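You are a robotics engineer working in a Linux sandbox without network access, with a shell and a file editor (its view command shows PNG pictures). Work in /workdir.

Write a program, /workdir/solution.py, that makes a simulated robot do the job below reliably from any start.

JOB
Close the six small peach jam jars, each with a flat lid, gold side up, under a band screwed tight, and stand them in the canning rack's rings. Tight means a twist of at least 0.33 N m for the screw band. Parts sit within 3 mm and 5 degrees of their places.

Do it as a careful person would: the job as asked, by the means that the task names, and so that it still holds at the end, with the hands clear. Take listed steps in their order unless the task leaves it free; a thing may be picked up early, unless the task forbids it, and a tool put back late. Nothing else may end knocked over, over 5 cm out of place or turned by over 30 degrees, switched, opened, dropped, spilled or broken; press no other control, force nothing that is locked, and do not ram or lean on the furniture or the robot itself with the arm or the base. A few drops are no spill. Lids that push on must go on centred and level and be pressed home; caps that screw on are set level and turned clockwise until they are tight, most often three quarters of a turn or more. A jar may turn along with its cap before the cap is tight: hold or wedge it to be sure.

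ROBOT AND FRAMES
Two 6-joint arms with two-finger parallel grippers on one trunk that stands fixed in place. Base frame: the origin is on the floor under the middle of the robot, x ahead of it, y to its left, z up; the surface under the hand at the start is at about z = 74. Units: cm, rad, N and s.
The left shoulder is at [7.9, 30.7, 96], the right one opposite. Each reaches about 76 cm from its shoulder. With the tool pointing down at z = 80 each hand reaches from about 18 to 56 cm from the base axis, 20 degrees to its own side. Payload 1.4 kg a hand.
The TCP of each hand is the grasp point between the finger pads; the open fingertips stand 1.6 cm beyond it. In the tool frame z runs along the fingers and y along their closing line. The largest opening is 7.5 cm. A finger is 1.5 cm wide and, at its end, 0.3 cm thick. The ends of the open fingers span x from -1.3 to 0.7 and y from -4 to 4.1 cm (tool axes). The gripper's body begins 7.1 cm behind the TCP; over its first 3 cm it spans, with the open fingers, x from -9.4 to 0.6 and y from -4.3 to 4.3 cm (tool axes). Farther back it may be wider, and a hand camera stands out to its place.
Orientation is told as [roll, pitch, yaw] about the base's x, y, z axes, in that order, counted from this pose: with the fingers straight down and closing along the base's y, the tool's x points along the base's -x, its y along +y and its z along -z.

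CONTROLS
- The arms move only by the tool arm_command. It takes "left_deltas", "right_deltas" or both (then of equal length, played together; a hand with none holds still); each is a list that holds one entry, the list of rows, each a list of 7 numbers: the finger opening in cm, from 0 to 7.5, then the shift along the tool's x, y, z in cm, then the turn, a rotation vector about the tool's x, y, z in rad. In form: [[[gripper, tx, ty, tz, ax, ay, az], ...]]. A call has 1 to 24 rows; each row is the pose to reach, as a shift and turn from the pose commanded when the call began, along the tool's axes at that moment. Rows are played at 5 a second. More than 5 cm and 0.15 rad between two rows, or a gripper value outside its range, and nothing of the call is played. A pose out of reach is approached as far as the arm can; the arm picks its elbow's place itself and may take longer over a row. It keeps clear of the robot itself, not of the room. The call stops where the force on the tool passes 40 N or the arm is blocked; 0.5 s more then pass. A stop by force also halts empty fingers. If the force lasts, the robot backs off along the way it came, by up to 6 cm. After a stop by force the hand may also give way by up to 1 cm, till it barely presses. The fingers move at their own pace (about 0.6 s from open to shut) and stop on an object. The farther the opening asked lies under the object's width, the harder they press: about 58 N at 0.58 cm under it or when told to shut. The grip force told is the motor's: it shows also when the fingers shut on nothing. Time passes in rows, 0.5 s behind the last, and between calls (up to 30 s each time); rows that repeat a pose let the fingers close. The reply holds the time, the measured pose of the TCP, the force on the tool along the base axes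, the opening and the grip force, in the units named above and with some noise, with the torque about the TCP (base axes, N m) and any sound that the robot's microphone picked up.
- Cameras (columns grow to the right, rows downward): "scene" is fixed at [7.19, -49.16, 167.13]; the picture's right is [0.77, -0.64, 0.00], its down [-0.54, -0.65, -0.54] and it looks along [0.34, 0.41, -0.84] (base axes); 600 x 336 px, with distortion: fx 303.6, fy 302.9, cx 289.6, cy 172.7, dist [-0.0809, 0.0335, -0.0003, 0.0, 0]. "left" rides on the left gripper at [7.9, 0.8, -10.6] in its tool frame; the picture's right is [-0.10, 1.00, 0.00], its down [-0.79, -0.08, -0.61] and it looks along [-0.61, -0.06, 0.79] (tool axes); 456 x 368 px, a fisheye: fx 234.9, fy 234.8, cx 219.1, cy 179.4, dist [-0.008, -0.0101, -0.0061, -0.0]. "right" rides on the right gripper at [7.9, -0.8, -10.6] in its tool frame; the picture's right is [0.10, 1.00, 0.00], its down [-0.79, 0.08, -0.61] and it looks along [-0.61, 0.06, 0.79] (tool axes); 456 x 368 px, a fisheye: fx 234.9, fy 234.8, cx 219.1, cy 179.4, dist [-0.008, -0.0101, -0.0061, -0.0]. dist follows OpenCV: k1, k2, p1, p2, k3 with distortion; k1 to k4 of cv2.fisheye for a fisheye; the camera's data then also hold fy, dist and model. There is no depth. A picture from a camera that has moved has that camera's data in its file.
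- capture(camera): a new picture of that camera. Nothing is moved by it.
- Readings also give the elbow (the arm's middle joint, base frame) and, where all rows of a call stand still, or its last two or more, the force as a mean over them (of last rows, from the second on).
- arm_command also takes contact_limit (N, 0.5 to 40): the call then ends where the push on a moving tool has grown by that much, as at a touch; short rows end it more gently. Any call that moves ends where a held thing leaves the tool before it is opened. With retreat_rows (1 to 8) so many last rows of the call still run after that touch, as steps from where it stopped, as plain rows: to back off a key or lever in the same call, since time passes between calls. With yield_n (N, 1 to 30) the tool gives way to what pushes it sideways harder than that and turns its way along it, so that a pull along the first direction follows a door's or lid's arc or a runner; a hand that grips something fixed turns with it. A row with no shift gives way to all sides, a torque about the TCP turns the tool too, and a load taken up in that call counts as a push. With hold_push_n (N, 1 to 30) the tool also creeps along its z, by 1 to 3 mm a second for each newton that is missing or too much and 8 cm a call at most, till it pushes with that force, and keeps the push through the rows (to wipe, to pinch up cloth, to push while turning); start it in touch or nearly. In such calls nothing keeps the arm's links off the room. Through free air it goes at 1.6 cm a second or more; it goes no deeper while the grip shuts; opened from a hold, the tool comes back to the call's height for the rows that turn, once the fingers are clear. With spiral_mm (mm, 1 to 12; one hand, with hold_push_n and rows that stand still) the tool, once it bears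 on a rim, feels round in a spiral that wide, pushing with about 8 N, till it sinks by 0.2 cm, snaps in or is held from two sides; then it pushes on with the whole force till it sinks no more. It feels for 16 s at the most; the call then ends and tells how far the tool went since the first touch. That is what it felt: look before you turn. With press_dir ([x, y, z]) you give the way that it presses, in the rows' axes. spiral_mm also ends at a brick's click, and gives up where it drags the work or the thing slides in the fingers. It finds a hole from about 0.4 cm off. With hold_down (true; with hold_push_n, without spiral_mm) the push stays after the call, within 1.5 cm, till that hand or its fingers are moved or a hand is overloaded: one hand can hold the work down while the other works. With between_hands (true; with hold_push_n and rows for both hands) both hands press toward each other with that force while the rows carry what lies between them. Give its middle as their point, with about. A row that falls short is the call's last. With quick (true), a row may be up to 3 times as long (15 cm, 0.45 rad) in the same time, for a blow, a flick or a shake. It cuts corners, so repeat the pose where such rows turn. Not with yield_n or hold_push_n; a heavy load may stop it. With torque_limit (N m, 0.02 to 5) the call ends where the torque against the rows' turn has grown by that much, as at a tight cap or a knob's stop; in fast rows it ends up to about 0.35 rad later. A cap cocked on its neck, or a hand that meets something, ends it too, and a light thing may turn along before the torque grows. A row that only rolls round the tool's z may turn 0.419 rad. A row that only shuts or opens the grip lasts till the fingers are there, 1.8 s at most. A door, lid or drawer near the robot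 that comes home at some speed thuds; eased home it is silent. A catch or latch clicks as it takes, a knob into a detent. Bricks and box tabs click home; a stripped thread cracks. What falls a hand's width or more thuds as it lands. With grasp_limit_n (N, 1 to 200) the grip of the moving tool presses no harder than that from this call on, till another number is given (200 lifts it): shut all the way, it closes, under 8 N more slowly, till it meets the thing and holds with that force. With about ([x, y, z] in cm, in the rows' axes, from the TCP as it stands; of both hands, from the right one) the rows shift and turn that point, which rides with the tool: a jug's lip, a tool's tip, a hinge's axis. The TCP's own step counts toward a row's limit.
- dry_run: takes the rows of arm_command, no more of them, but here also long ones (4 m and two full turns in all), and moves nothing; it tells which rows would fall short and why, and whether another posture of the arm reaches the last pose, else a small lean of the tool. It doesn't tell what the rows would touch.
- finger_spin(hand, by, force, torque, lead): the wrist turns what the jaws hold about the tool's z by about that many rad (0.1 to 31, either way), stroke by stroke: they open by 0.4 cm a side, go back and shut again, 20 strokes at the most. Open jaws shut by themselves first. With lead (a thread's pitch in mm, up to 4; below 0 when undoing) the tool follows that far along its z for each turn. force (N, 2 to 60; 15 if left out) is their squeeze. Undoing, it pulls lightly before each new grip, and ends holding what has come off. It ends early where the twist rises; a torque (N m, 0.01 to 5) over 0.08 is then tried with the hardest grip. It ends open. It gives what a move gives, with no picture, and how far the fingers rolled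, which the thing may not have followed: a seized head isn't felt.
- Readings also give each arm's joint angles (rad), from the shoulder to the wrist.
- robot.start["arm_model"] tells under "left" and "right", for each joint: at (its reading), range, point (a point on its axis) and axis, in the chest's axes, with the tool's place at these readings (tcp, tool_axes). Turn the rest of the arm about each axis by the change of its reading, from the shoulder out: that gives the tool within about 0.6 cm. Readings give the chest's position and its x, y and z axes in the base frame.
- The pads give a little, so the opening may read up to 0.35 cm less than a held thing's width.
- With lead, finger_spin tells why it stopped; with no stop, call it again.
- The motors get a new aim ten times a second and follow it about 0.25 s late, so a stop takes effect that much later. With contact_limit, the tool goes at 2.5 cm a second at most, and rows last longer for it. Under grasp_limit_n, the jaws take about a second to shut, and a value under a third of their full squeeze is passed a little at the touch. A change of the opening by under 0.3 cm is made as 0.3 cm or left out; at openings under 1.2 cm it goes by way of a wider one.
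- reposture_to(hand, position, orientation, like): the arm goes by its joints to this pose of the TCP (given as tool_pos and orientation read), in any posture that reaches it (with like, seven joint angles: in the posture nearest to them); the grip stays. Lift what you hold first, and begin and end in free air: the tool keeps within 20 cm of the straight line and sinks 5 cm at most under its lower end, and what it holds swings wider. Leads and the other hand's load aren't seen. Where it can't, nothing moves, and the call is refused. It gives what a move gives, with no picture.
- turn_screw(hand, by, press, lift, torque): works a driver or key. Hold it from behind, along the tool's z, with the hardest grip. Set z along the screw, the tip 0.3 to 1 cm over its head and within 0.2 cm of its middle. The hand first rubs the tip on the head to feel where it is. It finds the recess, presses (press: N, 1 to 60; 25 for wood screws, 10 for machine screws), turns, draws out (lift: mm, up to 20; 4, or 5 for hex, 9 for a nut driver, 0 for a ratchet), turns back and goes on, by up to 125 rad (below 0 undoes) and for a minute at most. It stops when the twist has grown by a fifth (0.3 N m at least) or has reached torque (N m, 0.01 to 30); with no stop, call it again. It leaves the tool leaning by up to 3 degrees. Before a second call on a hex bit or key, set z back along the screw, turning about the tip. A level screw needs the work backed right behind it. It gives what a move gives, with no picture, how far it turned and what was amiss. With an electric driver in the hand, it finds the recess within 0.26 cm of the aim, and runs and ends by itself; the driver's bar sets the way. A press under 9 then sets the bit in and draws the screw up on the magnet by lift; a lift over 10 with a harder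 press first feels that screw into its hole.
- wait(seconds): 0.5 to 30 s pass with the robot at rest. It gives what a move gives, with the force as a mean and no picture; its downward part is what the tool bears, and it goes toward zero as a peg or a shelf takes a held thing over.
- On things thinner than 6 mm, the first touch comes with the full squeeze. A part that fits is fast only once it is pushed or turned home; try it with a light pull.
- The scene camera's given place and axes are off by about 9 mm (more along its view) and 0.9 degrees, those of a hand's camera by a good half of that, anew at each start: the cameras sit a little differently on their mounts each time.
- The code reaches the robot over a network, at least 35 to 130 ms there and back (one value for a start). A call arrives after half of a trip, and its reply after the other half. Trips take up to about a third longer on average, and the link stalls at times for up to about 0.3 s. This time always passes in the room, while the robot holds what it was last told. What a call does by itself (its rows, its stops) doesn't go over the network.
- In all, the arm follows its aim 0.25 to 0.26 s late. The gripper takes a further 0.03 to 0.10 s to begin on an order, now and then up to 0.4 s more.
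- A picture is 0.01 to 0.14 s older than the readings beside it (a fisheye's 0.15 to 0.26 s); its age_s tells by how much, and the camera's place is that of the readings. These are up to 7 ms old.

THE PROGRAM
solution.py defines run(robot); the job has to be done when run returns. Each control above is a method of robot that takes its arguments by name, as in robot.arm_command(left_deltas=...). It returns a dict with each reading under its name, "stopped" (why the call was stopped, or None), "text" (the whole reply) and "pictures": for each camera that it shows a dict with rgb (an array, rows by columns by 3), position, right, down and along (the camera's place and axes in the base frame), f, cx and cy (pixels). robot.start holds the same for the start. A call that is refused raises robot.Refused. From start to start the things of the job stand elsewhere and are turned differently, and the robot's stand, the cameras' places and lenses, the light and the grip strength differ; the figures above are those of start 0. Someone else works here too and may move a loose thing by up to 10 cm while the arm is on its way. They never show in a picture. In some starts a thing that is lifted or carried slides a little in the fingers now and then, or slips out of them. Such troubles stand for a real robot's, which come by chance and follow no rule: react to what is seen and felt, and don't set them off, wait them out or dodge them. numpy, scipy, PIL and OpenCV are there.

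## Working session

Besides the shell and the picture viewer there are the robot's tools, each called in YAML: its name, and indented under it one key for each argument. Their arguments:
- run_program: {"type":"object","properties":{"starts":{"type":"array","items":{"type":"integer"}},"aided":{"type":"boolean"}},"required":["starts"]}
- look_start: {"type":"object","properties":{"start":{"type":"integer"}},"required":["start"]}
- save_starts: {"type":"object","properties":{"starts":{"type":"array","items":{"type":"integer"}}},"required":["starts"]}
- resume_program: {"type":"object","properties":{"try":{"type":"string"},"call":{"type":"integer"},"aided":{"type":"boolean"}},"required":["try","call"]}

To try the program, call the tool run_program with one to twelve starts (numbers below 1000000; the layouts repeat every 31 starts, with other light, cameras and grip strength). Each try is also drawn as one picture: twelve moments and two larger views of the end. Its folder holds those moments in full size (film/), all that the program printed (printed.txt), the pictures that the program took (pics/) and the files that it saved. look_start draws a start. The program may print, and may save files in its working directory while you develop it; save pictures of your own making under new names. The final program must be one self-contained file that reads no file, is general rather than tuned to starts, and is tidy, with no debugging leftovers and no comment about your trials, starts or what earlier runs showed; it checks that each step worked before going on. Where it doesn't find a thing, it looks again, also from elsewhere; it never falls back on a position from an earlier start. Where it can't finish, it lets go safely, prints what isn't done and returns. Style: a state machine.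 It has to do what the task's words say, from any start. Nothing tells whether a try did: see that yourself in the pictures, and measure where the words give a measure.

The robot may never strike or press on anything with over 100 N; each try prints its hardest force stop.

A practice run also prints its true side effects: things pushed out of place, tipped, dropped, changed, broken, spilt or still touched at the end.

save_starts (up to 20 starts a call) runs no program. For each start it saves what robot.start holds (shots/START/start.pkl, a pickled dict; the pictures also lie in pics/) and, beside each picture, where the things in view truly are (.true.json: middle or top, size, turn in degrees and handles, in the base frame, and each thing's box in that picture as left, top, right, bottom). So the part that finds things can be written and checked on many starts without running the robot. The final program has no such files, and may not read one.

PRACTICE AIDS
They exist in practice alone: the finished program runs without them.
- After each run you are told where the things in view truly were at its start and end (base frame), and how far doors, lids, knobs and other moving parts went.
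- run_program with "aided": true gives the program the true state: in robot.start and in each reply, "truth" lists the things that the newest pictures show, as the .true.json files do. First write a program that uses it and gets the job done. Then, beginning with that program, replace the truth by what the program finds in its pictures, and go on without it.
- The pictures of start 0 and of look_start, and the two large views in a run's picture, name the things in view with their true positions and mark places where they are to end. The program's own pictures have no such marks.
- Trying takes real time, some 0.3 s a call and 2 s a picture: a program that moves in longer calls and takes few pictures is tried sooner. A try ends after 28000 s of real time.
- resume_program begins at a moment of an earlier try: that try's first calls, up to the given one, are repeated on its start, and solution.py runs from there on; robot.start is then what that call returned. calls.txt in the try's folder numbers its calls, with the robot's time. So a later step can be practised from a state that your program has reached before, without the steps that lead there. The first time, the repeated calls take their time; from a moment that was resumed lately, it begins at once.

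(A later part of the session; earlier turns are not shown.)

```bash
cd /workdir && ls && cat dev/cfg.json && wc -l src/*.py && tar czf bak/$(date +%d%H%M).tgz src dev tmp/*.py && ls bak | tail -5
```

```text
__pycache__
bak
build.sh
cache
cache_old
dev
pics
runs
shots
solution.py
src
start0
tmp
{"cache":true,"extra":true,"max_calls":700,"max_setbacks":6,"script":"s_drop.py","v":{"lids":1,"bands":1,"seed":1}}
   211 src/a_geometry.py
   276 src/b_vision.py
   297 src/c_arm.py
   280 src/d_things.py
   445 src/e_plan.py
   124 src/f_survey.py
   399 src/g_skills.py
   157 src/h_choose.py
   277 src/i_job.py
  2466 total
291418.tgz
291635.tgz
291807.tgz
291938.tgz
solution_049.py
```

```bash
cd /workdir && cat src/f_survey.py
```

```text
# ---------------------------------------------------------------- moving about and looking round

CLEAR = TABLE + 17.0                        # the hand is above everything from this height on
RACK_GUESSES = ((45, 8), (38, 8), (52, 8), (45, 22), (45, -6))
RACK_VIEWS = ((0.15, -0.7, 36), (0.3, -1.4, 32), (0.7, -0.6, 37), (0.8, 0.1, 35),      # lean, spin, distance
              (0.6, 0.9, 33), (0.3, 1.4, 34), (0.0, 0.6, 31), (0.1, 0.0, 29))
OVERVIEWS = {"left": ((-18, 30, 0.0), (-18, 40, 1.2), (6, -6, 0.0), (-2, 10, 1.2), (-2, 30, 1.2), (14, 30, 1.2),
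                      (6, 40, 1.2), (-2, 30, -1.2), (-2, 50, -1.2), (-18, 50, -1.2)),   # x and y from the rack, spin
             "right": ((-10, -40, -1.2), (-18, -40, 0.0), (-10, -30, 0.0), (-18, -10, 0.0), (0, -12, 1.2),
                       (-2, -30, 1.2), (6, -42, 0.0), (-10, -40, 1.2))}


def view_of(arm, target, distance, lean=0.0, spin=0.0):
    """A pose in free air, near the one wished for, from which the camera sees the target."""
    heading = arm.chain.heading_to(target)
    for more in sorted(np.arange(-0.48, 0.9, 0.08), key=abs):
        R = tool_axes(heading, lean + more, spin)
        T = frame(R, target - R @ (SIGHT * distance + arm.mount[:3, 3]))
        T = raised(T, max(0.0, CLEAR - min(T[2, 3], apply(T, arm.mount[:3, 3])[2])))
        if arm.chain.reaches(T, margin=0.12) and arm.chain.bend(T) < 2.5 and arm.chain.distance_to(T[:3, 3]) > 21:
            return T
    return None


def try_to_go(scene, arm, goal):
    for find in [] if goal is None else [scene.route] if arm.hold is None else [scene.low_route, scene.route]:
        rows = find(arm, arm.pose, goal, arm.hold)
        if rows is not None:
            follow(arm, rows)
            return True
    return False


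def follow(arm, rows):
    """Follow a way. Before a jar is raised over anything, make sure that it has not slid down on to the table."""
    load, halts = 0.0 if arm.hold is None else arm.hold.thing.kind.weight, []
    if load:
        low = (rows @ arm.hold.in_tool)[:, 2, 3] < TABLE + 3.0
        halts = [n + 1 for n in np.flatnonzero(low[:-1] & ~low[1:] & arm.can_halt(rows[:-1], arm.hold)) if n > 3]
    for part in np.split(rows, halts):
        arm.play([*part, part[-1]], load=load)
        if arm.unburdened:
            raise Setback("the jar has slid down in the fingers")


def go(scene, arm, goal):
    if not try_to_go(scene, arm, goal):
        raise Setback(f"the {arm.name} arm finds no free way")


def home_of(arm):
    """Out of the other arm's way, high over its own side."""
    heading, place = (0.6, [28.0, 45.0]) if arm.name == "left" else (-0.9, [23.0, -52.0])
    return frame(tool_axes(heading, 0.2), [*place, CLEAR + 6])


def is_home(arm):
    return np.linalg.norm(arm.pose[:3, 3] - home_of(arm)[:3, 3]) < 2.0


def go_home(scene, arm):
    if not is_home(arm):
        go(scene, arm, home_of(arm))


def survey_rack(scene, arm):
    """Calibrate the arm on the rack's holes; returns the rack's pose as this arm knows it."""
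    for x, y in RACK_GUESSES:
        if try_to_go(scene, arm, view_of(arm, np.array([x, y, PLATE]), 38, 0.3)):
            holes = arm.note_rack(arm.look())
            if holes is not None:
                break
    else:
        raise Setback("the rack is not to be seen")
    for sweep in range(4):
        for lean, spin, distance in RACK_VIEWS:
            middle = (holes.min(axis=0) + holes.max(axis=0)) / 2
            if try_to_go(scene, arm, view_of(arm, middle, distance + 2 * sweep, lean, spin * (1 - 0.2 * sweep))):
                picture = arm.look()
                more = arm.note_rack(picture)
                holes = holes if more is None else np.vstack([holes, more])
        rack = arm.calibrate(picture) if len(arm.rack_views) >= 8 else None
        if rack is not None:
            return rack
    raise Setback(f"the {arm.name} arm could not be calibrated")


def calibrate_arms(scene, arms):
    """Calibrate both arms and give them one frame; returns the rack's pose in it."""
    racks = []
    for arm in arms:
        racks.append(survey_rack(scene, arm))
        go_home(scene, arm)
    if racks[0][:3, 0] @ racks[1][:3, 0] < 0:
        racks[1] = turned(racks[1], about("z", np.pi))
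    rack = between(*racks, 0.5)
    for arm, own in zip(arms, racks):
        arm.chain.base = rack @ inverse(own) @ arm.chain.base
    return rack


def measure_ledge(scene, arms):
    reaches = []
    for arm, y in zip(arms, (18.0, -8.0)):
        go(scene, arm, view_of(arm, np.array([26.0, y, TABLE]), 36))
        reaches.append(find_ledge(arm.look()))
        go_home(scene, arm)
    return max(reaches)


def overview(scene, arm, sweep):
    """Pictures of the arm's side of the table and of where missing jars were, from other sides in each sweep."""
    targets = [(np.array([max(scene.rack[0, 3] + x, 27.0), scene.rack[1, 3] + y, TABLE]), spin)
               for x, y, spin in OVERVIEWS[arm.name]]
    targets += [(jar.place + 4.0 * Z, 0.0) for jar in scene.lost if arm.chain.distance_to(jar.place) < 62]
    pictures = []
    for target, spin in targets:
        view = view_of(arm, target, 36, 0.0, (spin, -spin or 0.9, -0.9 * (spin == 0))[sweep])
        if view is not None and scene.allows(arm, view[None, None], margin=1.0)[0] and try_to_go(scene, arm, view):
            pictures.append(arm.look())
    go_home(scene, arm)
    return pictures
```

```bash
cd /workdir && cat src/d_things.py
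```

```text
# ---------------------------------------------------------------- finding the things

BOARD, POST = TABLE + 0.8, TABLE + 1.8      # the tops of the lids' board and of its posts
LEDGE, LEDGE_LEVELS = 16.5, (80.0, 86.5)    # the plate that bears the arms may reach over the table
OVERTURNED = frame(about("x", np.pi), BAND_HEIGHT * Z)      # a band upside down in its place
CELL = 0.4
AREA = np.stack(np.meshgrid(np.arange(10, 90, CELL), np.arange(-68, 86, CELL), [0.0], indexing="ij"), -1)[:, :, 0]


def jam_paint(picture):
    return ramp(picture.colour, 0.25, 0.45) * ramp(picture.redness, 0.36, 0.44)


def gold_paint(picture):
    return ramp(picture.colour, 0.24, 0.38) * ramp(picture.redness, 0.44, 0.38)


def brass_paint(picture):
    return ramp(picture.colour, 0.07, 0.2) * ramp(picture.redness, 0.5, 0.42)


@dataclass(eq=False)
class Kind:
    """How a sort of thing looks and how it is held."""
    name: str
    shape: Shape
    paint: object       # marks the pixels that have its colour
    painted: tuple      # the radii between which its top has that colour
    feet: tuple         # the levels on which it may stand
    radius: float
    height: float
    tip: float          # the fingertips' height over its foot when it is gripped
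    hover: float        # the hand waits this far above that for a last look
    squeeze: float
    weight: float


OPEN_JAR = Kind("open jar", JAR, jam_paint, (0, 2.6), (TABLE,), 3.35, JAR_HEIGHT, 5.9, 5.2, 200, 4.2)
LIDDED_JAR = Kind("jar with a lid", LID_ON_JAR, gold_paint, (0, 3.1), (TABLE,), 3.35, 10.0, 5.9, 5.4, 200, 4.2)
BANDED_JAR = Kind("jar with a loose band", LOOSE_ON_JAR, gold_paint, (0, 3.3), (), 3.62, 10.9, 8.9, 2.6, 200, 4.3)
CLOSED_JAR = Kind("closed jar", BAND_ON_JAR, gold_paint, (0, 3.3), (TABLE, RACK_FLOOR), 3.62, 10.2, 7.4, 3.4, 200, 4.3)
FLAT_LID = Kind("lid", LID, gold_paint, (0, 3.1), (POST, TABLE), 3.35, 0.4, -0.1, 1.6, 12, 0.0)
SCREW_BAND = Kind("band", BAND, brass_paint, (2.9, 3.6), (TABLE,), 3.62, BAND_HEIGHT, 0.35, 1.8, 40, 0.0)
JARS = (OPEN_JAR, LIDDED_JAR, BANDED_JAR, CLOSED_JAR)
KINDS = (*JARS, FLAT_LID, SCREW_BAND)


@dataclass(eq=False)
class Thing:
    kind: Kind
    place: np.ndarray           # the middle of its foot, or of what it covers when it has fallen over
    off: np.ndarray = None      # how far it was seen to stand from the middle of its ring
    fallen: np.ndarray = None   # a jar's pose, if it lies on its side
    slope: np.ndarray = None    # how a lid or band is turned, if it lies askew or on top of another
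    doubtful: bool = False      # it has yet to be seen from close by how it lies
    nudges: int = 0             # how often it has been moved in its ring
    troubles: int = 0

    @property
    def radius(self):
        return self.kind.radius if self.fallen is None else 5.6

    @property
    def pose(self):
        return upright(self.place) if self.slope is None else frame(self.slope, self.place)

    @property
    def top(self):
        if self.fallen is not None:
            return self.place + (6.8 + 9.0 * abs(self.fallen[2, 2])) * Z
        return self.place + (self.kind.height + self.radius * np.hypot(*self.pose[:2, 2])) * Z

    @property
    def stray(self):
        """Whether it is a lid that has no post under it to leave room for the fingertips."""
        return self.kind is FLAT_LID and (self.slope is not None or self.place[2] < POST - 0.5)

    @property
    def centred(self):
        """Whether it is near enough to its ring's middle to be left alone."""
        return self.off is not None and np.hypot(*self.off[:2]) < min(0.14 + 0.02 * self.nudges, 0.24)


def suggestions(picture, kind, foot, paint):
    """The places where the picture's colours suggest a thing of this kind."""
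    level = foot + kind.shape.outline[-1][0, 2]
    points = AREA + [0, 0, level]
    pixels = picture.project(points)
    near = np.linalg.norm(points - picture.pose[:3, 3], axis=-1) < 2.5 * (picture.pose[2, 3] - level)
    marks = (picture.sample(paint(picture), pixels) - 0.5) * (picture.sees(pixels) & near)
    radius = np.hypot(*np.mgrid[-13:14, -13:14]) * CELL
    low, high = kind.painted
    own = (radius >= low) & (radius <= high)
    others = [zone / zone.sum() for zone in (abs(radius - high - 1.15) < 0.45, radius < low - 1.3) if zone.any()]
    score = cv2.filter2D(marks.astype(np.float32), -1, (own / own.sum() - np.mean(others, axis=0)).astype(np.float32))
    return AREA[(score > 0.35) & (score >= cv2.dilate(score, np.ones((9, 9), np.uint8)))] + [0, 0, foot]


def paint_share(picture, kind, place):
    """How much of the thing's top has its colour, or glares; None if it is not in view."""
    pixels = picture.project(place + circle(kind.painted[1] - 0.4, kind.shape.outline[-1][0, 2], 24))
    seen = picture.sees(pixels)
    paint = np.maximum(kind.paint(picture), ramp(picture.bright, 1.08, 1.18))
    return picture.sample(paint, pixels)[seen].mean() if seen.mean() > 0.6 else None


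def find_jam(picture, place):
    """A jar's place, mended sideways by the jam that shows through its glass; None if it is not about there."""
    side = np.cross([0, 0, 1], picture.pose[:3, 3] - place)
    side /= np.linalg.norm(side)
    steps, shifts = np.arange(-6.0, 6.01, 0.05), np.arange(-1.5, 1.51, 0.05)
    jam = ramp(picture.colour, 0.12, 0.32) * ramp(picture.redness, 0.34, 0.42) * ramp(picture.redness, 0.8, 0.65)
    across = place + steps[:, None, None] * side + np.outer(np.arange(3.0, 6.1, 0.5), [0, 0, 1])
    profile = picture.sample(jam, picture.project(across)).mean(axis=1)
    beyond = np.abs(steps - shifts[:, None]) - 3.1
    flanks = -beyond * np.exp(-(beyond / 0.8) ** 2)
    match = flanks @ profile / np.maximum(flanks, 0).sum(axis=1)
    return place + side * shifts[np.argmax(match)] if match.max() > 0.4 else None


def sightings_of(picture, kind, foot, paint, least, **freedom):
    """Where a picture may show this kind of thing: each sighting is the kind, a level, a place and a merit."""
    for place in suggestions(picture, kind, foot, paint):
        fit = fit_shape(picture, kind.shape, upright(place), **freedom)
        if fit.support > least and fit.seen > 0.6:
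            nearness = 30 / np.linalg.norm(fit.place - picture.pose[:3, 3])
            yield kind, foot, fit.place, (fit.support - least + 0.02) * fit.seen * nearness ** 2


def sight_things(picture):
    return [sighting for kind in KINDS for foot in kind.feet
            for sighting in sightings_of(picture, kind, foot, kind.paint, 0.55, reach=5.0, height=0.02)]


def find_things(pictures, sightings, least=0.1):
    """The things on which the pictures agree, the surest first."""
    claims = []
    for kind, foot, place, _ in sightings:
        places, merits = zip(*[(p, m) for k, f, p, m in sightings if k is kind and f == foot and gap(p, place) < 1.2])
        claims.append((sum(merits), Thing(kind, np.r_[np.average(places, axis=0, weights=merits)[:2], foot])))
    things = []
    for merit, thing in sorted(claims, key=lambda claim: -claim[0]):
        if merit < least or any(gap(thing.place, other.place) < 5.5 for other in things):
            continue
        shares = [paint_share(p, thing.kind, thing.place) for p in pictures if gap(p.pose[:3, 3], thing.place) < 42]
        if thing.kind not in JARS or np.mean([share for share in shares if share is not None] or [1.0]) > 0.25:
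            things.append(thing)
    return things


def find_strays(pictures, kind, others):
    """Lids or bands that a survey has missed, since they lie askew or on top of others."""
    def is_new(place):
        return place[2] < POST + 2.0 and all(gap(place, o.place) > (6.0 if o.kind in JARS else 2.4) for o in others)

    sightings = [sighting for picture, paint in product(pictures, {kind.paint, gold_paint})
                 for sighting in sightings_of(picture, kind, POST, paint, 0.45, reach=7.0, height=0.5, tilt=0.15)]
    strays = find_things(pictures, [sighting for sighting in sightings if is_new(sighting[2])], least=0.2)
    return [Thing(kind, stray.place, doubtful=True) for stray in strays]


def find_pose(pictures, kind, place):
    """How well close pictures agree on a lid or band near this place, at any level and slope, and its pose."""
    def agreement(fits):
        poses = np.array([fit.pose for fit in fits])
        merit = np.mean([fit.support for fit in fits]) - np.sum(np.std(poses[:, :3, 2:], axis=0) * [1.0, 0.2])
        return merit, frame(Rotation.from_matrix(poses[:, :3, :3]).mean().as_matrix(), poses[:, :3, 3].mean(axis=0))

    turns = [np.zeros(3), *circle(0.3, 0.0, 6)]
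    starts = [frame(rot(turn), [*place[:2], level]) for turn, level in product(turns, (BOARD, POST))]
    starts += [start @ OVERTURNED for start in starts if kind is SCREW_BAND]
    guesses = [fit_shape(picture, kind.shape, start, 18.0, 0.5, 0.15) for picture, start in product(pictures, starts)]
    trials = [agreement([fit_shape(picture, kind.shape, guess.pose, 6.0, 0.3, 0.1) for picture in pictures])
              for guess in sorted(guesses, key=lambda guess: -guess.support)[:10]]
    return max(trials, key=lambda trial: trial[0], default=(0.0, None))


def lying(place, heading, slope):
    """The pose of a jar on its side, with its middle over this place; its top may rest on something."""
    R = about("z", heading) @ about("y", np.pi / 2 - slope)
    return frame(R, [*(place - 4.9 * R[:, 2])[:2], TABLE + 3.1 * np.cos(slope)])


def fit_fallen(picture, jar, pose):
    """How well the jar, on its side at about this pose, fits the picture, and its exact pose.

    Its band tells which end is the top; so does the place that it fell from."""
    shape = CLOSED_ON_SIDE if jar.kind in JARS[2:] else OPEN_ON_SIDE
    fit = fit_shape(picture, shape, pose, reach=12.0, tilt=np.array([0.2, 0.08]))
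    top, foot = (picture.sample(gold_paint(picture), picture.project(apply(fit.pose, circle(3.5, z, 24)[8:17])))
                 for z in (9.4, 1.0))
    away = (apply(fit.pose, 4.9 * Z) - (jar.place if jar.fallen is None else jar.fallen[:3, 3])) @ fit.pose[:3, 2]
    ends = 0.3 * np.mean(top - foot) if shape is CLOSED_ON_SIDE else 0.4 * min(np.sign(away), 0.0)
    return fit.support * min(1.0, 2 * fit.seen) + ends, fit.pose


def lay_down(jar, pose):
    jar.fallen, jar.place, jar.off = pose, np.r_[apply(pose, 4.9 * Z)[:2], TABLE], None
    jar.kind = OPEN_JAR if jar.kind is LIDDED_JAR else jar.kind


def stands_near(pictures, kind, place):
    fits = (fit_shape(picture, kind.shape, upright(place), reach=14.0, height=0.4) for picture in pictures)
    return any(fit.support > 0.7 and fit.seen > 0.6 for fit in fits)


def find_fallen(pictures, jar, others):
    """The pose at which a missing jar lies on its side, or None: the pictures agree on jam where no jar stands."""
    points, votes, views = AREA + (TABLE + 3.4) * Z, 0.0, 0.3
    for picture in pictures:
        pixels = picture.project(points)
        seen = picture.sees(pixels) & (gap(points, picture.pose[:3, 3]) < 1.5 * (picture.pose[2, 3] - TABLE))
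        votes, views = votes + seen * picture.sample(jam_paint(picture), pixels), views + seen
    blobs = gaussian_filter(votes / views, 2.0 / CELL) - gaussian_filter(votes / views, 5.0 / CELL)
    peaks = AREA[(blobs > 0.15) & (blobs >= cv2.dilate(blobs, np.ones((9, 9), np.uint8)))] + TABLE * Z
    for place in peaks[np.argsort(gap(peaks, jar.place))]:
        if any(gap(place, other.place) < 6.0 for other in others):
            continue
        shown = [picture for picture in pictures if picture.sees(picture.project(place + circle(5.0, 3.4, 8))).all()]
        shown = sorted(shown, key=lambda picture: gap(picture.pose[:3, 3], place))[:3]
        guesses = [fit_fallen(picture, jar, lying(place, heading, slope))
                   for picture, heading, slope in product(shown, np.arange(0, 6.2, 0.3), (0.05, 0.5))]
        trials = [[fit_fallen(picture, jar, pose) for picture in shown]
                  for _, pose in sorted(guesses, key=lambda fit: -fit[0])[:8]]
        fits = max(trials, key=lambda fits: sum(merit for merit, _ in fits), default=[(0.0, None)])
        merit, pose = max(fits, key=lambda fit: fit[0])
        if merit > 0.6 and not stands_near(shown, jar.kind, place):
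            return pose
    return None


def rack_holes(picture):
    found = find_holes(picture)
    return np.empty((0, 3)) if found is None else picture.on_plane(found[0], PLATE)


def hole_errors(rack, places):
    """How far each place lies from the nearest hole of a rack at this pose."""
    cells = apply(inverse(rack), places)[:, :2] / HOLE_PITCH + (HOLE_COUNT - 1) / 2
    return (cells - np.clip(np.round(cells), 0, HOLE_COUNT - 1)) * HOLE_PITCH @ rack[:3, :2].T


def is_astray(rack, holes):
    return len(holes) > 0 and np.mean(np.linalg.norm(hole_errors(rack, holes), axis=1) > 0.7) > 0.15


def rack_shift(picture, rack, near):
    """How far the holes round a place appear from where they belong, or None if too few of them show."""
    places = dark_spots(picture)[1]
    errors = hole_errors(rack, places[np.linalg.norm(places - near, axis=1) < 13.0])
    errors = errors[np.linalg.norm(errors, axis=1) < 0.7]
    if len(errors) < 5:
        return None
    agreeing = errors[np.linalg.norm(errors - np.median(errors, axis=0), axis=1) < 0.2]
    return agreeing.mean(axis=0) if len(agreeing) >= max(5, 0.6 * len(errors)) else None


def find_rack(views):
    """The rack's pose from the holes seen in several views, or None."""
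    holes = max(views, key=len)
    distances, nearest = cKDTree(holes).query(holes, 3)
    steps = (holes[nearest[:, 1:]] - holes[:, None])[distances[:, 1:] < 1.2 * HOLE_PITCH]
    R = rot([0, 0, np.angle(np.exp(4j * np.arctan2(steps[:, 1], steps[:, 0])).mean()) / 4])
    phase = np.angle(np.exp(2j * np.pi * (holes @ R)[:, :2] / HOLE_PITCH).mean(axis=0))
    grid = frame(R, R @ [*phase * HOLE_PITCH / (2 * np.pi), PLATE])
    rack = rack_in_grid(apply(inverse(grid), np.vstack(views)))
    return None if rack is None else grid @ rack


def find_ledge(picture):
    """How far forward the plate under the arms reaches, from a picture taken above its edge, where it is darkest."""
    xs, ys = np.arange(12.0, 21.0, 0.1), picture.pose[1, 3] + np.arange(-16.0, 16.0)
    reaches = []
    for z in LEDGE_LEVELS:
        pixels = picture.project(np.stack(np.meshgrid(xs, ys, [z]), -1)[:, :, 0])
        bright = np.average(picture.sample(picture.bright, pixels), axis=0, weights=picture.sees(pixels) + 1e-6)
        reaches.append(xs[bright < 1.08 * bright.min()].max())
    return float(np.clip(min(reaches) + 0.4, LEDGE - 2, LEDGE + 2.2))
```

```bash
cd /workdir && cat src/i_job.py
```

```text
# ---------------------------------------------------------------- the job

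PATIENCE = 25           # setbacks before the job is given up
MOST_STEPS = 160


class Job:
    """The state machine: each state is a method that does one step and returns the next state."""

    def __init__(self, robot):
        link = Link(robot)
        self.arms = self.left, self.right = [Arm(link, name) for name in ("left", "right")]
        self.scene = Scene()
        self.planner = Planner(self.scene, *self.arms)
        self.calibrated = False
        self.jar = self.move = None     # what the present step is about
        self.involved = []
        self.surveyed = False           # nothing has been touched since the last survey
        self.steps = self.setbacks = 0
        self.recoveries = 0             # tries at the present recovery

    def run(self):
        state = self.calibrate
        while state is not None:
            try:
                state = state()
            except (Setback, ValueError) as setback:        # a fit may also fail on a poor picture
                print(f"{state.__name__}: {setback}")
                self.setbacks += 1
                for thing in self.involved:
                    thing.troubles += 1
                self.involved = []
                state = self.recover if self.calibrated else self.calibrate
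                if self.setbacks >= PATIENCE + 3:
                    state = self.give_up

    def calibrate(self):
        scene = self.scene
        with scene.keeping_out(*TABLE_SPACE):
            for arm in self.arms:
                go_home(scene, arm)
            scene.rack = calibrate_arms(scene, self.arms)
            scene.ledge = measure_ledge(scene, self.arms)
        self.calibrated = True
        return self.survey

    def survey(self):
        """Look over the table; if something is missing, look again from other sides."""
        scene, known, pictures, sightings = self.scene, self.scene.things + self.scene.lost, [], []
        for arm in self.arms:
            go_home(scene, arm)
        for sweep in range(3):
            with scene.keeping_out(*TABLE_SPACE):
                fresh = [picture for arm in self.arms for picture in overview(scene, arm, sweep)]
            pictures += fresh
            sightings += [sighting for picture in fresh for sighting in sight_things(picture)]
            self.check_rack(pictures)
            scene.update(known, find_things(pictures, sightings))
            if sweep:
                self.seek_missing(pictures)
            if scene.complete:
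                break
        self.surveyed = True
        return self.decide

    def seek_missing(self, pictures):
        """Look in the survey's pictures for jars that have fallen over and for lids and bands that lie askew."""
        scene = self.scene
        for jar in list(scene.lost):
            pose = find_fallen(pictures, jar, scene.of(*JARS))
            if pose is not None:
                lay_down(jar, pose)
                scene.lost.remove(jar)
                scene.things = [thing for thing in scene.things if gap(thing.place, jar.place) > 5.0] + [jar]
        for kind, count in scene.needs().items():
            if len(scene.of(kind)) < count and len(scene.of(*JARS)) == COUNT:
                scene.things += find_strays(pictures, kind, scene.things)[:count - len(scene.of(kind))]

    def check_rack(self, pictures):
        views = [holes for holes in map(rack_holes, pictures) if len(holes)]
        if views and np.mean([is_astray(self.scene.rack, holes) for holes in views]) > 0.6:
            rack = find_rack(views)
            if rack is not None:
                self.scene.rack = rack

    def decide(self):
        """Choose the next step: the jar that is furthest on comes first."""
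        jars = [jar for jar in self.scene.of(*JARS) if not (jar.kind is CLOSED_JAR and jar.centred)]
        jars.sort(key=lambda jar: (jar.troubles // 4, jar.fallen is None, -JARS.index(jar.kind),
                                   self.right.chain.distance_to(jar.place)))
        if not jars:
            return self.finish if self.surveyed else self.survey
        self.steps += 1
        for foresight, self.jar in product((True, False), jars if self.steps < MOST_STEPS else []):
            for state, self.move in self.steps_for(self.jar, foresight):
                if self.move:
                    self.surveyed = False
                    return state
        return self.give_up if self.surveyed else self.survey

    def steps_for(self, jar, foresight):
        """The states that would bring a jar on, the best first, each with its move if one is found."""
        planner = self.planner
        yield self.examine, next((thing for thing in self.scene.things if thing.doubtful), None)
        yield self.shift, planner.tidy_up()
        if jar.fallen is not None:
            yield self.raise_jar, planner.to_foot(jar)
        elif jar.kind is CLOSED_JAR and self.scene.ring_at(jar.place) is not None:
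            yield self.check_in_ring if jar.off is None else self.centre_in_ring, planner.to_ring(jar)
        elif jar.kind is CLOSED_JAR:
            yield self.shift, planner.free_shut_in(self.scene.of(*JARS[:3], FLAT_LID, SCREW_BAND))
            yield self.stand_in_rack, planner.to_ring(jar)
            yield self.shift, planner.bring_out([jar], planner.to_ring)
        elif not planner.work_stroke(jar):
            yield self.shift, planner.bring_jar(jar, foresight)
            if not foresight:
                yield self.shift, planner.make_room(jar)
                yield self.shift, planner.bring_out([jar], lambda _: planner.bring_jar(jar, False))
        elif jar.kind is OPEN_JAR:
            yield self.put_lid, planner.lid_onto(jar)
            yield self.shift, planner.bring_jar(jar, True)
        elif jar.kind is LIDDED_JAR:
            yield self.put_band, planner.band_onto(jar)
            bands = planner.by_ease(SCREW_BAND)
            yield self.shift, planner.bring_out(bands, lambda band: planner.band_onto(jar, [band]))
            if not any(map(planner.is_at_hand, bands)):
                yield self.shift, planner.bring_out(bands, planner.is_at_hand)
            yield self.put_band, planner.band_anyhow(jar)
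            yield self.shift, planner.bring_out(bands, lambda _: planner.band_anyhow(jar))
        else:
            yield self.regrip_band, Move(self.right, Hold(jar, 0.0), planner.work_stroke(jar)[0], jar.place, 0.0)

    def begin(self, arm, *things):
        self.involved = list(things)
        for other in self.arms:
            if other is not arm:
                go_home(self.scene, other)

    def examine(self):
        """See how a lid or band lies that has turned up in a new place, or has given trouble."""
        thing = self.move
        thing.doubtful = False
        for arm in self.planner.nearer_first(thing.place):
            self.begin(arm, thing)
            pictures = list(close_views(self.scene, arm, thing))
            findings = [(*find_pose(pictures, kind, thing.place), kind) for kind in (FLAT_LID, SCREW_BAND)]
            merit, pose, kind = max(findings, key=lambda finding: finding[0] + 0.1 * (finding[2] is thing.kind))
            if merit > 0.4:
                thing.kind = kind
                self.scene.lay(thing, pose)
                return self.decide
        thing.troubles += 1
        return self.decide

    def shift(self):
        """Move a thing to a better place on the table."""
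        move = self.move
        self.begin(move.arm, move.hold.thing)
        take(self.scene, move.arm, move.hold, move.pick)
        set_down(self.scene, move.arm, move.place, move.drop)
        return self.decide

    def put_lid(self):
        move = self.move
        self.begin(move.arm, move.hold.thing, self.jar)
        take(self.scene, move.arm, move.hold, move.pick)
        lay_lid(self.scene, move.arm, self.jar, move.drop)
        centre_lid(self.scene, move.arm, move.hold.thing, self.jar)
        self.scene.things.remove(move.hold.thing)
        return self.decide

    def put_band(self):
        move, jar = self.move, self.jar
        arm, hold = move.arm, move.hold
        self.begin(arm, hold.thing, jar)
        take(self.scene, arm, hold, move.pick)
        seat_band(self.scene, arm, jar, move.drop)
        self.scene.things.remove(hold.thing)
        jar.kind = BANDED_JAR
        if arm is self.right and hold.lean == 0.0 and move.drop in self.planner.work_stroke(jar)[:4]:
            hold.thing, hold.origin = jar, (jar.place, move.drop)
            hold.in_tool = hold.in_tool @ upright(-THREAD_START * Z)
            return self.start_thread
        arm.relax()
        let_go(arm, 3.0)
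        return self.decide

    def regrip_band(self):
        move = self.move
        self.begin(move.arm, self.jar)
        grasp(self.scene, move.arm, move.hold, move.pick)
        press_down(move.arm)
        return self.start_thread

    def start_thread(self):
        """Turn the band as far as one stroke goes, and lift the jar by it."""
        arm, hold = self.right, self.right.hold
        stroke = self.planner.work_stroke(self.jar) or [hold.origin[1]]
        turn_band(arm, [hold.origin[1], stroke[-1]])
        hold.in_tool = hold.in_tool @ upright((self.jar.place[2] - arm.held_pose[2, 3]) * Z)
        hold.origin = arm.held_pose[:3, 3], stroke[-1]
        lift(self.scene, arm)
        return self.screw_tight

    def screw_tight(self):
        tighten(self.scene, self.right, self.left)
        put_back(self.scene, self.right)
        return self.decide

    def stand_in_rack(self):
        move = self.move
        self.begin(move.arm, self.jar)
        take(self.scene, move.arm, move.hold, move.pick)
        set_down(self.scene, move.arm, move.place, move.drop)
        return self.check_in_ring

    def centre_in_ring(self):
        move = self.move
        self.begin(move.arm, self.jar)
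        self.jar.nudges += 1
        nudge(self.scene, move.arm, move.hold, move.pick, -self.jar.off)
        return self.check_in_ring

    def check_in_ring(self):
        self.begin(self.move.arm, self.jar)
        self.jar.off = measure_in_ring(self.scene, self.move.arm, self.jar)
        return self.decide

    def raise_jar(self):
        arm, grip = self.move
        self.begin(arm, self.jar)
        stand_up(self.scene, arm, self.jar, grip)
        return self.decide

    def recover(self):
        self.recoveries += 1
        self.clear_hands()
        self.recoveries = 0
        return self.survey if self.setbacks < PATIENCE else self.give_up

    def clear_hands(self):
        """Put back what is held and take the hands away."""
        scene = self.scene
        for arm in self.arms:
            arm.relax()
            holds = arm.hold is not None and arm.width > 5.5 and not arm.unburdened
            if holds and arm.held_pose[2, 3] > arm.hold.origin[0][2] + 0.8:
                if scene.room(apply(arm.pose, arm.hold.points), arm.hold.thing).min() < 1.0:
                    arm.rise(2.0)
                put_back(scene, arm, skip=self.recoveries - 1)
            elif not is_home(arm):
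                if arm.hold is not None:
                    arm.hold.thing.place = np.r_[arm.held_pose[:2, 3], arm.hold.thing.place[2]]
                let_go(arm, 0.0)
                while scene.room(apply(arm.pose, HAND)).min() < 1.5 and arm.pose[2, 3] < CLEAR - 3:
                    arm.rise(2.0)
            go_home(scene, arm)

    def finish(self):
        if len(self.scene.of(*JARS)) < COUNT:
            return self.give_up
        print("All six jars are closed tight and stand in the rack.")
        return None

    def give_up(self):
        for self.recoveries in (1, 2, 3):
            with suppress(Setback):
                self.clear_hands()
                break
        jars = self.scene.of(*JARS)
        print(f"Not done: {COUNT - sum(jar.kind is CLOSED_JAR for jar in jars)} of the jars are not closed tight, "
              f"{COUNT - sum(jar.centred for jar in jars)} do not stand in the rack.")
        return None


def run(robot):
    Job(robot).run()
```

```bash
cd /workdir && cat src/h_choose.py
```

```text
# ---------------------------------------------------------------- choosing the next move

class Planner:
    """Finds moves for the two arms. The right hand turns the bands, pointing straight down."""

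    def __init__(self, scene, left, right):
        self.scene, self.left, self.right = scene, left, right

    def nearer_first(self, place):
        return sorted((self.left, self.right), key=lambda arm: arm.chain.distance_to(place))

    def by_ease(self, kind):
        chain = self.right.chain
        return sorted(self.scene.of(kind), key=lambda thing: (thing.troubles, chain.distance_to(thing.place)))

    def work_stroke(self, jar, margin=0.0):
        """The swings through which a band can be turned on the jar where it stands; none if they are too few."""
        if self.scene.ring_at(jar.place) is not None or self.right.chain.distance_to(jar.place) > 44:
            return []
        hold = Hold(Thing(SCREW_BAND, jar.place), 0.0)
        stroke = self.scene.stroke(self.right, hold, jar.place + THREAD_END * Z, jar, 3.5, push=PRESS, margin=margin)
        return stroke if len(stroke) >= (6 if jar.kind is BANDED_JAR else 14) else []

    def band_onto(self, jar, bands=None):
        """A move of a band on to the jar with the grip that can go on to turn it, or None."""
        stroke = self.work_stroke(jar)
        for band in bands or self.by_ease(SCREW_BAND):
            hold = Hold(band, 0.0)
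            for pick in self.scene.swings(self.right, hold, band.place, bend=0.55)[band.troubles:band.troubles + 3]:
                move = Move(self.right, hold, pick, jar.place + THREAD_START * Z, stroke[0])
                if self.scene.has_route(move):
                    return move
        return None

    def band_anyhow(self, jar):
        return self.band_onto(jar) or self.first_move(self.by_ease(SCREW_BAND), jar.place + THREAD_START * Z)

    def lid_onto(self, jar):
        return self.first_move(self.by_ease(FLAT_LID), jar.place + LID_SEAT * Z)

    def first_move(self, things, place):
        for thing in things:
            for move in self.scene.moves(self.nearer_first(place), thing, [place]):
                return move
        return None

    def is_at_hand(self, thing):
        """Whether the right hand can take the thing in some way."""
        return any(self.scene.swings(self.right, Hold(thing, lean), thing.place) for lean in LEANS)

    def is_shut_in(self, thing):
        """Whether a full rack would leave no hand the room to take the thing."""
        scene, grips = self.scene, product((self.right, self.left), [Hold(thing, lean) for lean in LEANS])
        with scene.with_only([Thing(CLOSED_JAR, ring) for ring in scene.rings]):
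            return not any(scene.swings(arm, hold, thing.place, margin=0.3) for arm, hold in grips)

    def free_shut_in(self, others):
        """A move that brings out one of these things if it would be shut in, or None."""
        return self.bring_out(filter(self.is_shut_in, others), lambda thing: not self.is_shut_in(thing))

    def best_spots(self, thing, cost, count):
        """The cheapest free spots for a thing; the cost may depend on their distances from the two shoulders."""
        places, spare = self.scene.spots(thing)
        costs = cost(places, self.left.chain.distance_to(places), self.right.chain.distance_to(places))
        costs = np.where(gap(places, thing.place) > 2.5, costs - np.minimum(spare, 7.0), np.inf)
        return best_apart(places, costs, count)

    def relay(self, thing, spots, usable, wise):
        """A move of the thing to the first of these spots at which it is usable and wise to have it, or None."""
        def holds_at(place, test):
            with self.scene.supposing(thing, place):
                return test()

        places = (place for place in spots if holds_at(place, usable))
        moves = self.scene.moves(self.nearer_first(thing.place), thing, places)
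        return next((move for move in moves if holds_at(move.place, wise)), None)

    def work_spots(self, jar):
        def cost(places, left, right):
            ease = 0.15 * np.abs(right - 30) + 0.3 * np.maximum(left - 52, 0)
            return np.where((right > 17) & (right < 43), ease, np.inf)

        return self.best_spots(jar, cost, 30)

    def bring_jar(self, jar, foresight):
        """A move of the jar to where it can be closed; with foresight, only to where nothing then blocks the rest."""
        def wise():
            lid = jar.kind is not OPEN_JAR or self.lid_onto(jar)
            band = jar.kind is BANDED_JAR or self.band_anyhow(jar)
            with self.scene.supposing(jar, jar.place, CLOSED_JAR):
                return lid and band and self.to_ring(jar)

        if not foresight:
            return self.relay(jar, self.work_spots(jar), lambda: self.work_stroke(jar), lambda: True)
        return self.relay(jar, self.work_spots(jar), lambda: self.work_stroke(jar, margin=0.6), wise)

    def bring_out(self, things, usable):
        """A move of an awkwardly placed thing into the open, to where it is usable, or None."""
        def cost(places, left, right):
            cramped = np.maximum(self.scene.ledge + 12 - places[:, 0], 0)
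            return np.where(np.minimum(left, right) < 55, 0.2 * np.maximum(left, right) + cramped, np.inf)

        moves = (self.relay(thing, self.best_spots(thing, cost, 200), lambda: True, lambda: usable(thing))
                 for thing in things)
        return next(filter(None, moves), None)

    def make_room(self, jar):
        """A move that helps to clear the best spot for closing the jar, or None."""
        scene = self.scene
        loose = [thing for thing in scene.things
                 if thing is not jar and scene.off_board(thing.place) > 0 and scene.ring_at(thing.place) is None]
        with scene.with_only([thing for thing in scene.things if thing not in loose]):
            spots = [spot for spot in self.work_spots(jar) if self.work_stroke(Thing(jar.kind, spot))]
        near = [thing for thing in loose if spots and gap(thing.place, spots[0]) < 13.0]
        near.sort(key=lambda thing: gap(thing.place, spots[0]))
        return self.bring_out(near, lambda thing: gap(thing.place, spots[0]) > 14.0)

    def tidy_up(self):
        """A move of a lid that lies askew on to a free post, or of such a band on to the table, or None."""
        scene = self.scene
        askew = [thing for thing in scene.things if thing.slope is not None and thing.troubles < 5]
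        for thing in sorted(askew, key=lambda thing: -thing.place[2]):
            others = [other for other in scene.things if other is not thing]
            posts = [post for post in scene.posts if all(gap(post, other.place) > 7.5 for other in others)]
            moves = scene.moves(self.nearer_first(thing.place), thing, sorted(posts, key=lambda post: post[0]))
            move = next(moves, None) if thing.kind is FLAT_LID else self.bring_out([thing], self.is_at_hand)
            if move is not None:
                return move
        return None

    def to_foot(self, jar):
        """An arm and a grip that can stand a fallen jar up, if need be dragging its foot into the open, or None."""
        scene, options = self.scene, []
        for drag, lean, turn in product((0.0, 2.5, 5.0, 7.5), LEANS, (0.0, np.pi)):
            poses = rising_poses(jar, turn, lean, drag)
            place = apply(poses[-1], HOLD)
            spare = min(scene.room(place - np.outer([0, 9], Z), jar, floor=False).min() - 3.6, place[0] - scene.front)
            way = np.vstack([raised(poses[0], [6.5, 3.0]), poses[::3], raised(poses[-1], [0.0, 4.0])])
            for arm in self.nearer_first(jar.place):
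                if scene.allows(arm, way[None], jar)[0]:
                    stretch = np.maximum(EASY_BEND - arm.chain.bend(way), 0).max()
                    cost = abs(lean) + 0.1 * drag + 0.1 * turn + 2.5 * stretch + 2 * max(0.5 - spare, 0)
                    options.append((cost, arm, (turn, lean, drag)))
        return min(options, key=lambda option: option[0])[1:] if options else None

    def to_ring(self, jar):
        """A move of the jar into its ring or else a free one: the far ones first, since the hand comes in low."""
        scene = self.scene
        own = scene.ring_at(jar.place)
        others = [thing for thing in scene.things if thing is not jar]
        free = [ring for ring in scene.rings if all(gap(ring, other.place) > 6.0 for other in others)]
        for ring in [own] if own is not None else sorted(free, key=lambda ring: -ring[0] - 0.4 * gap(ring, jar.place)):
            for move in scene.moves(self.nearer_first(ring), jar, [ring]):
                return move
        return None
```

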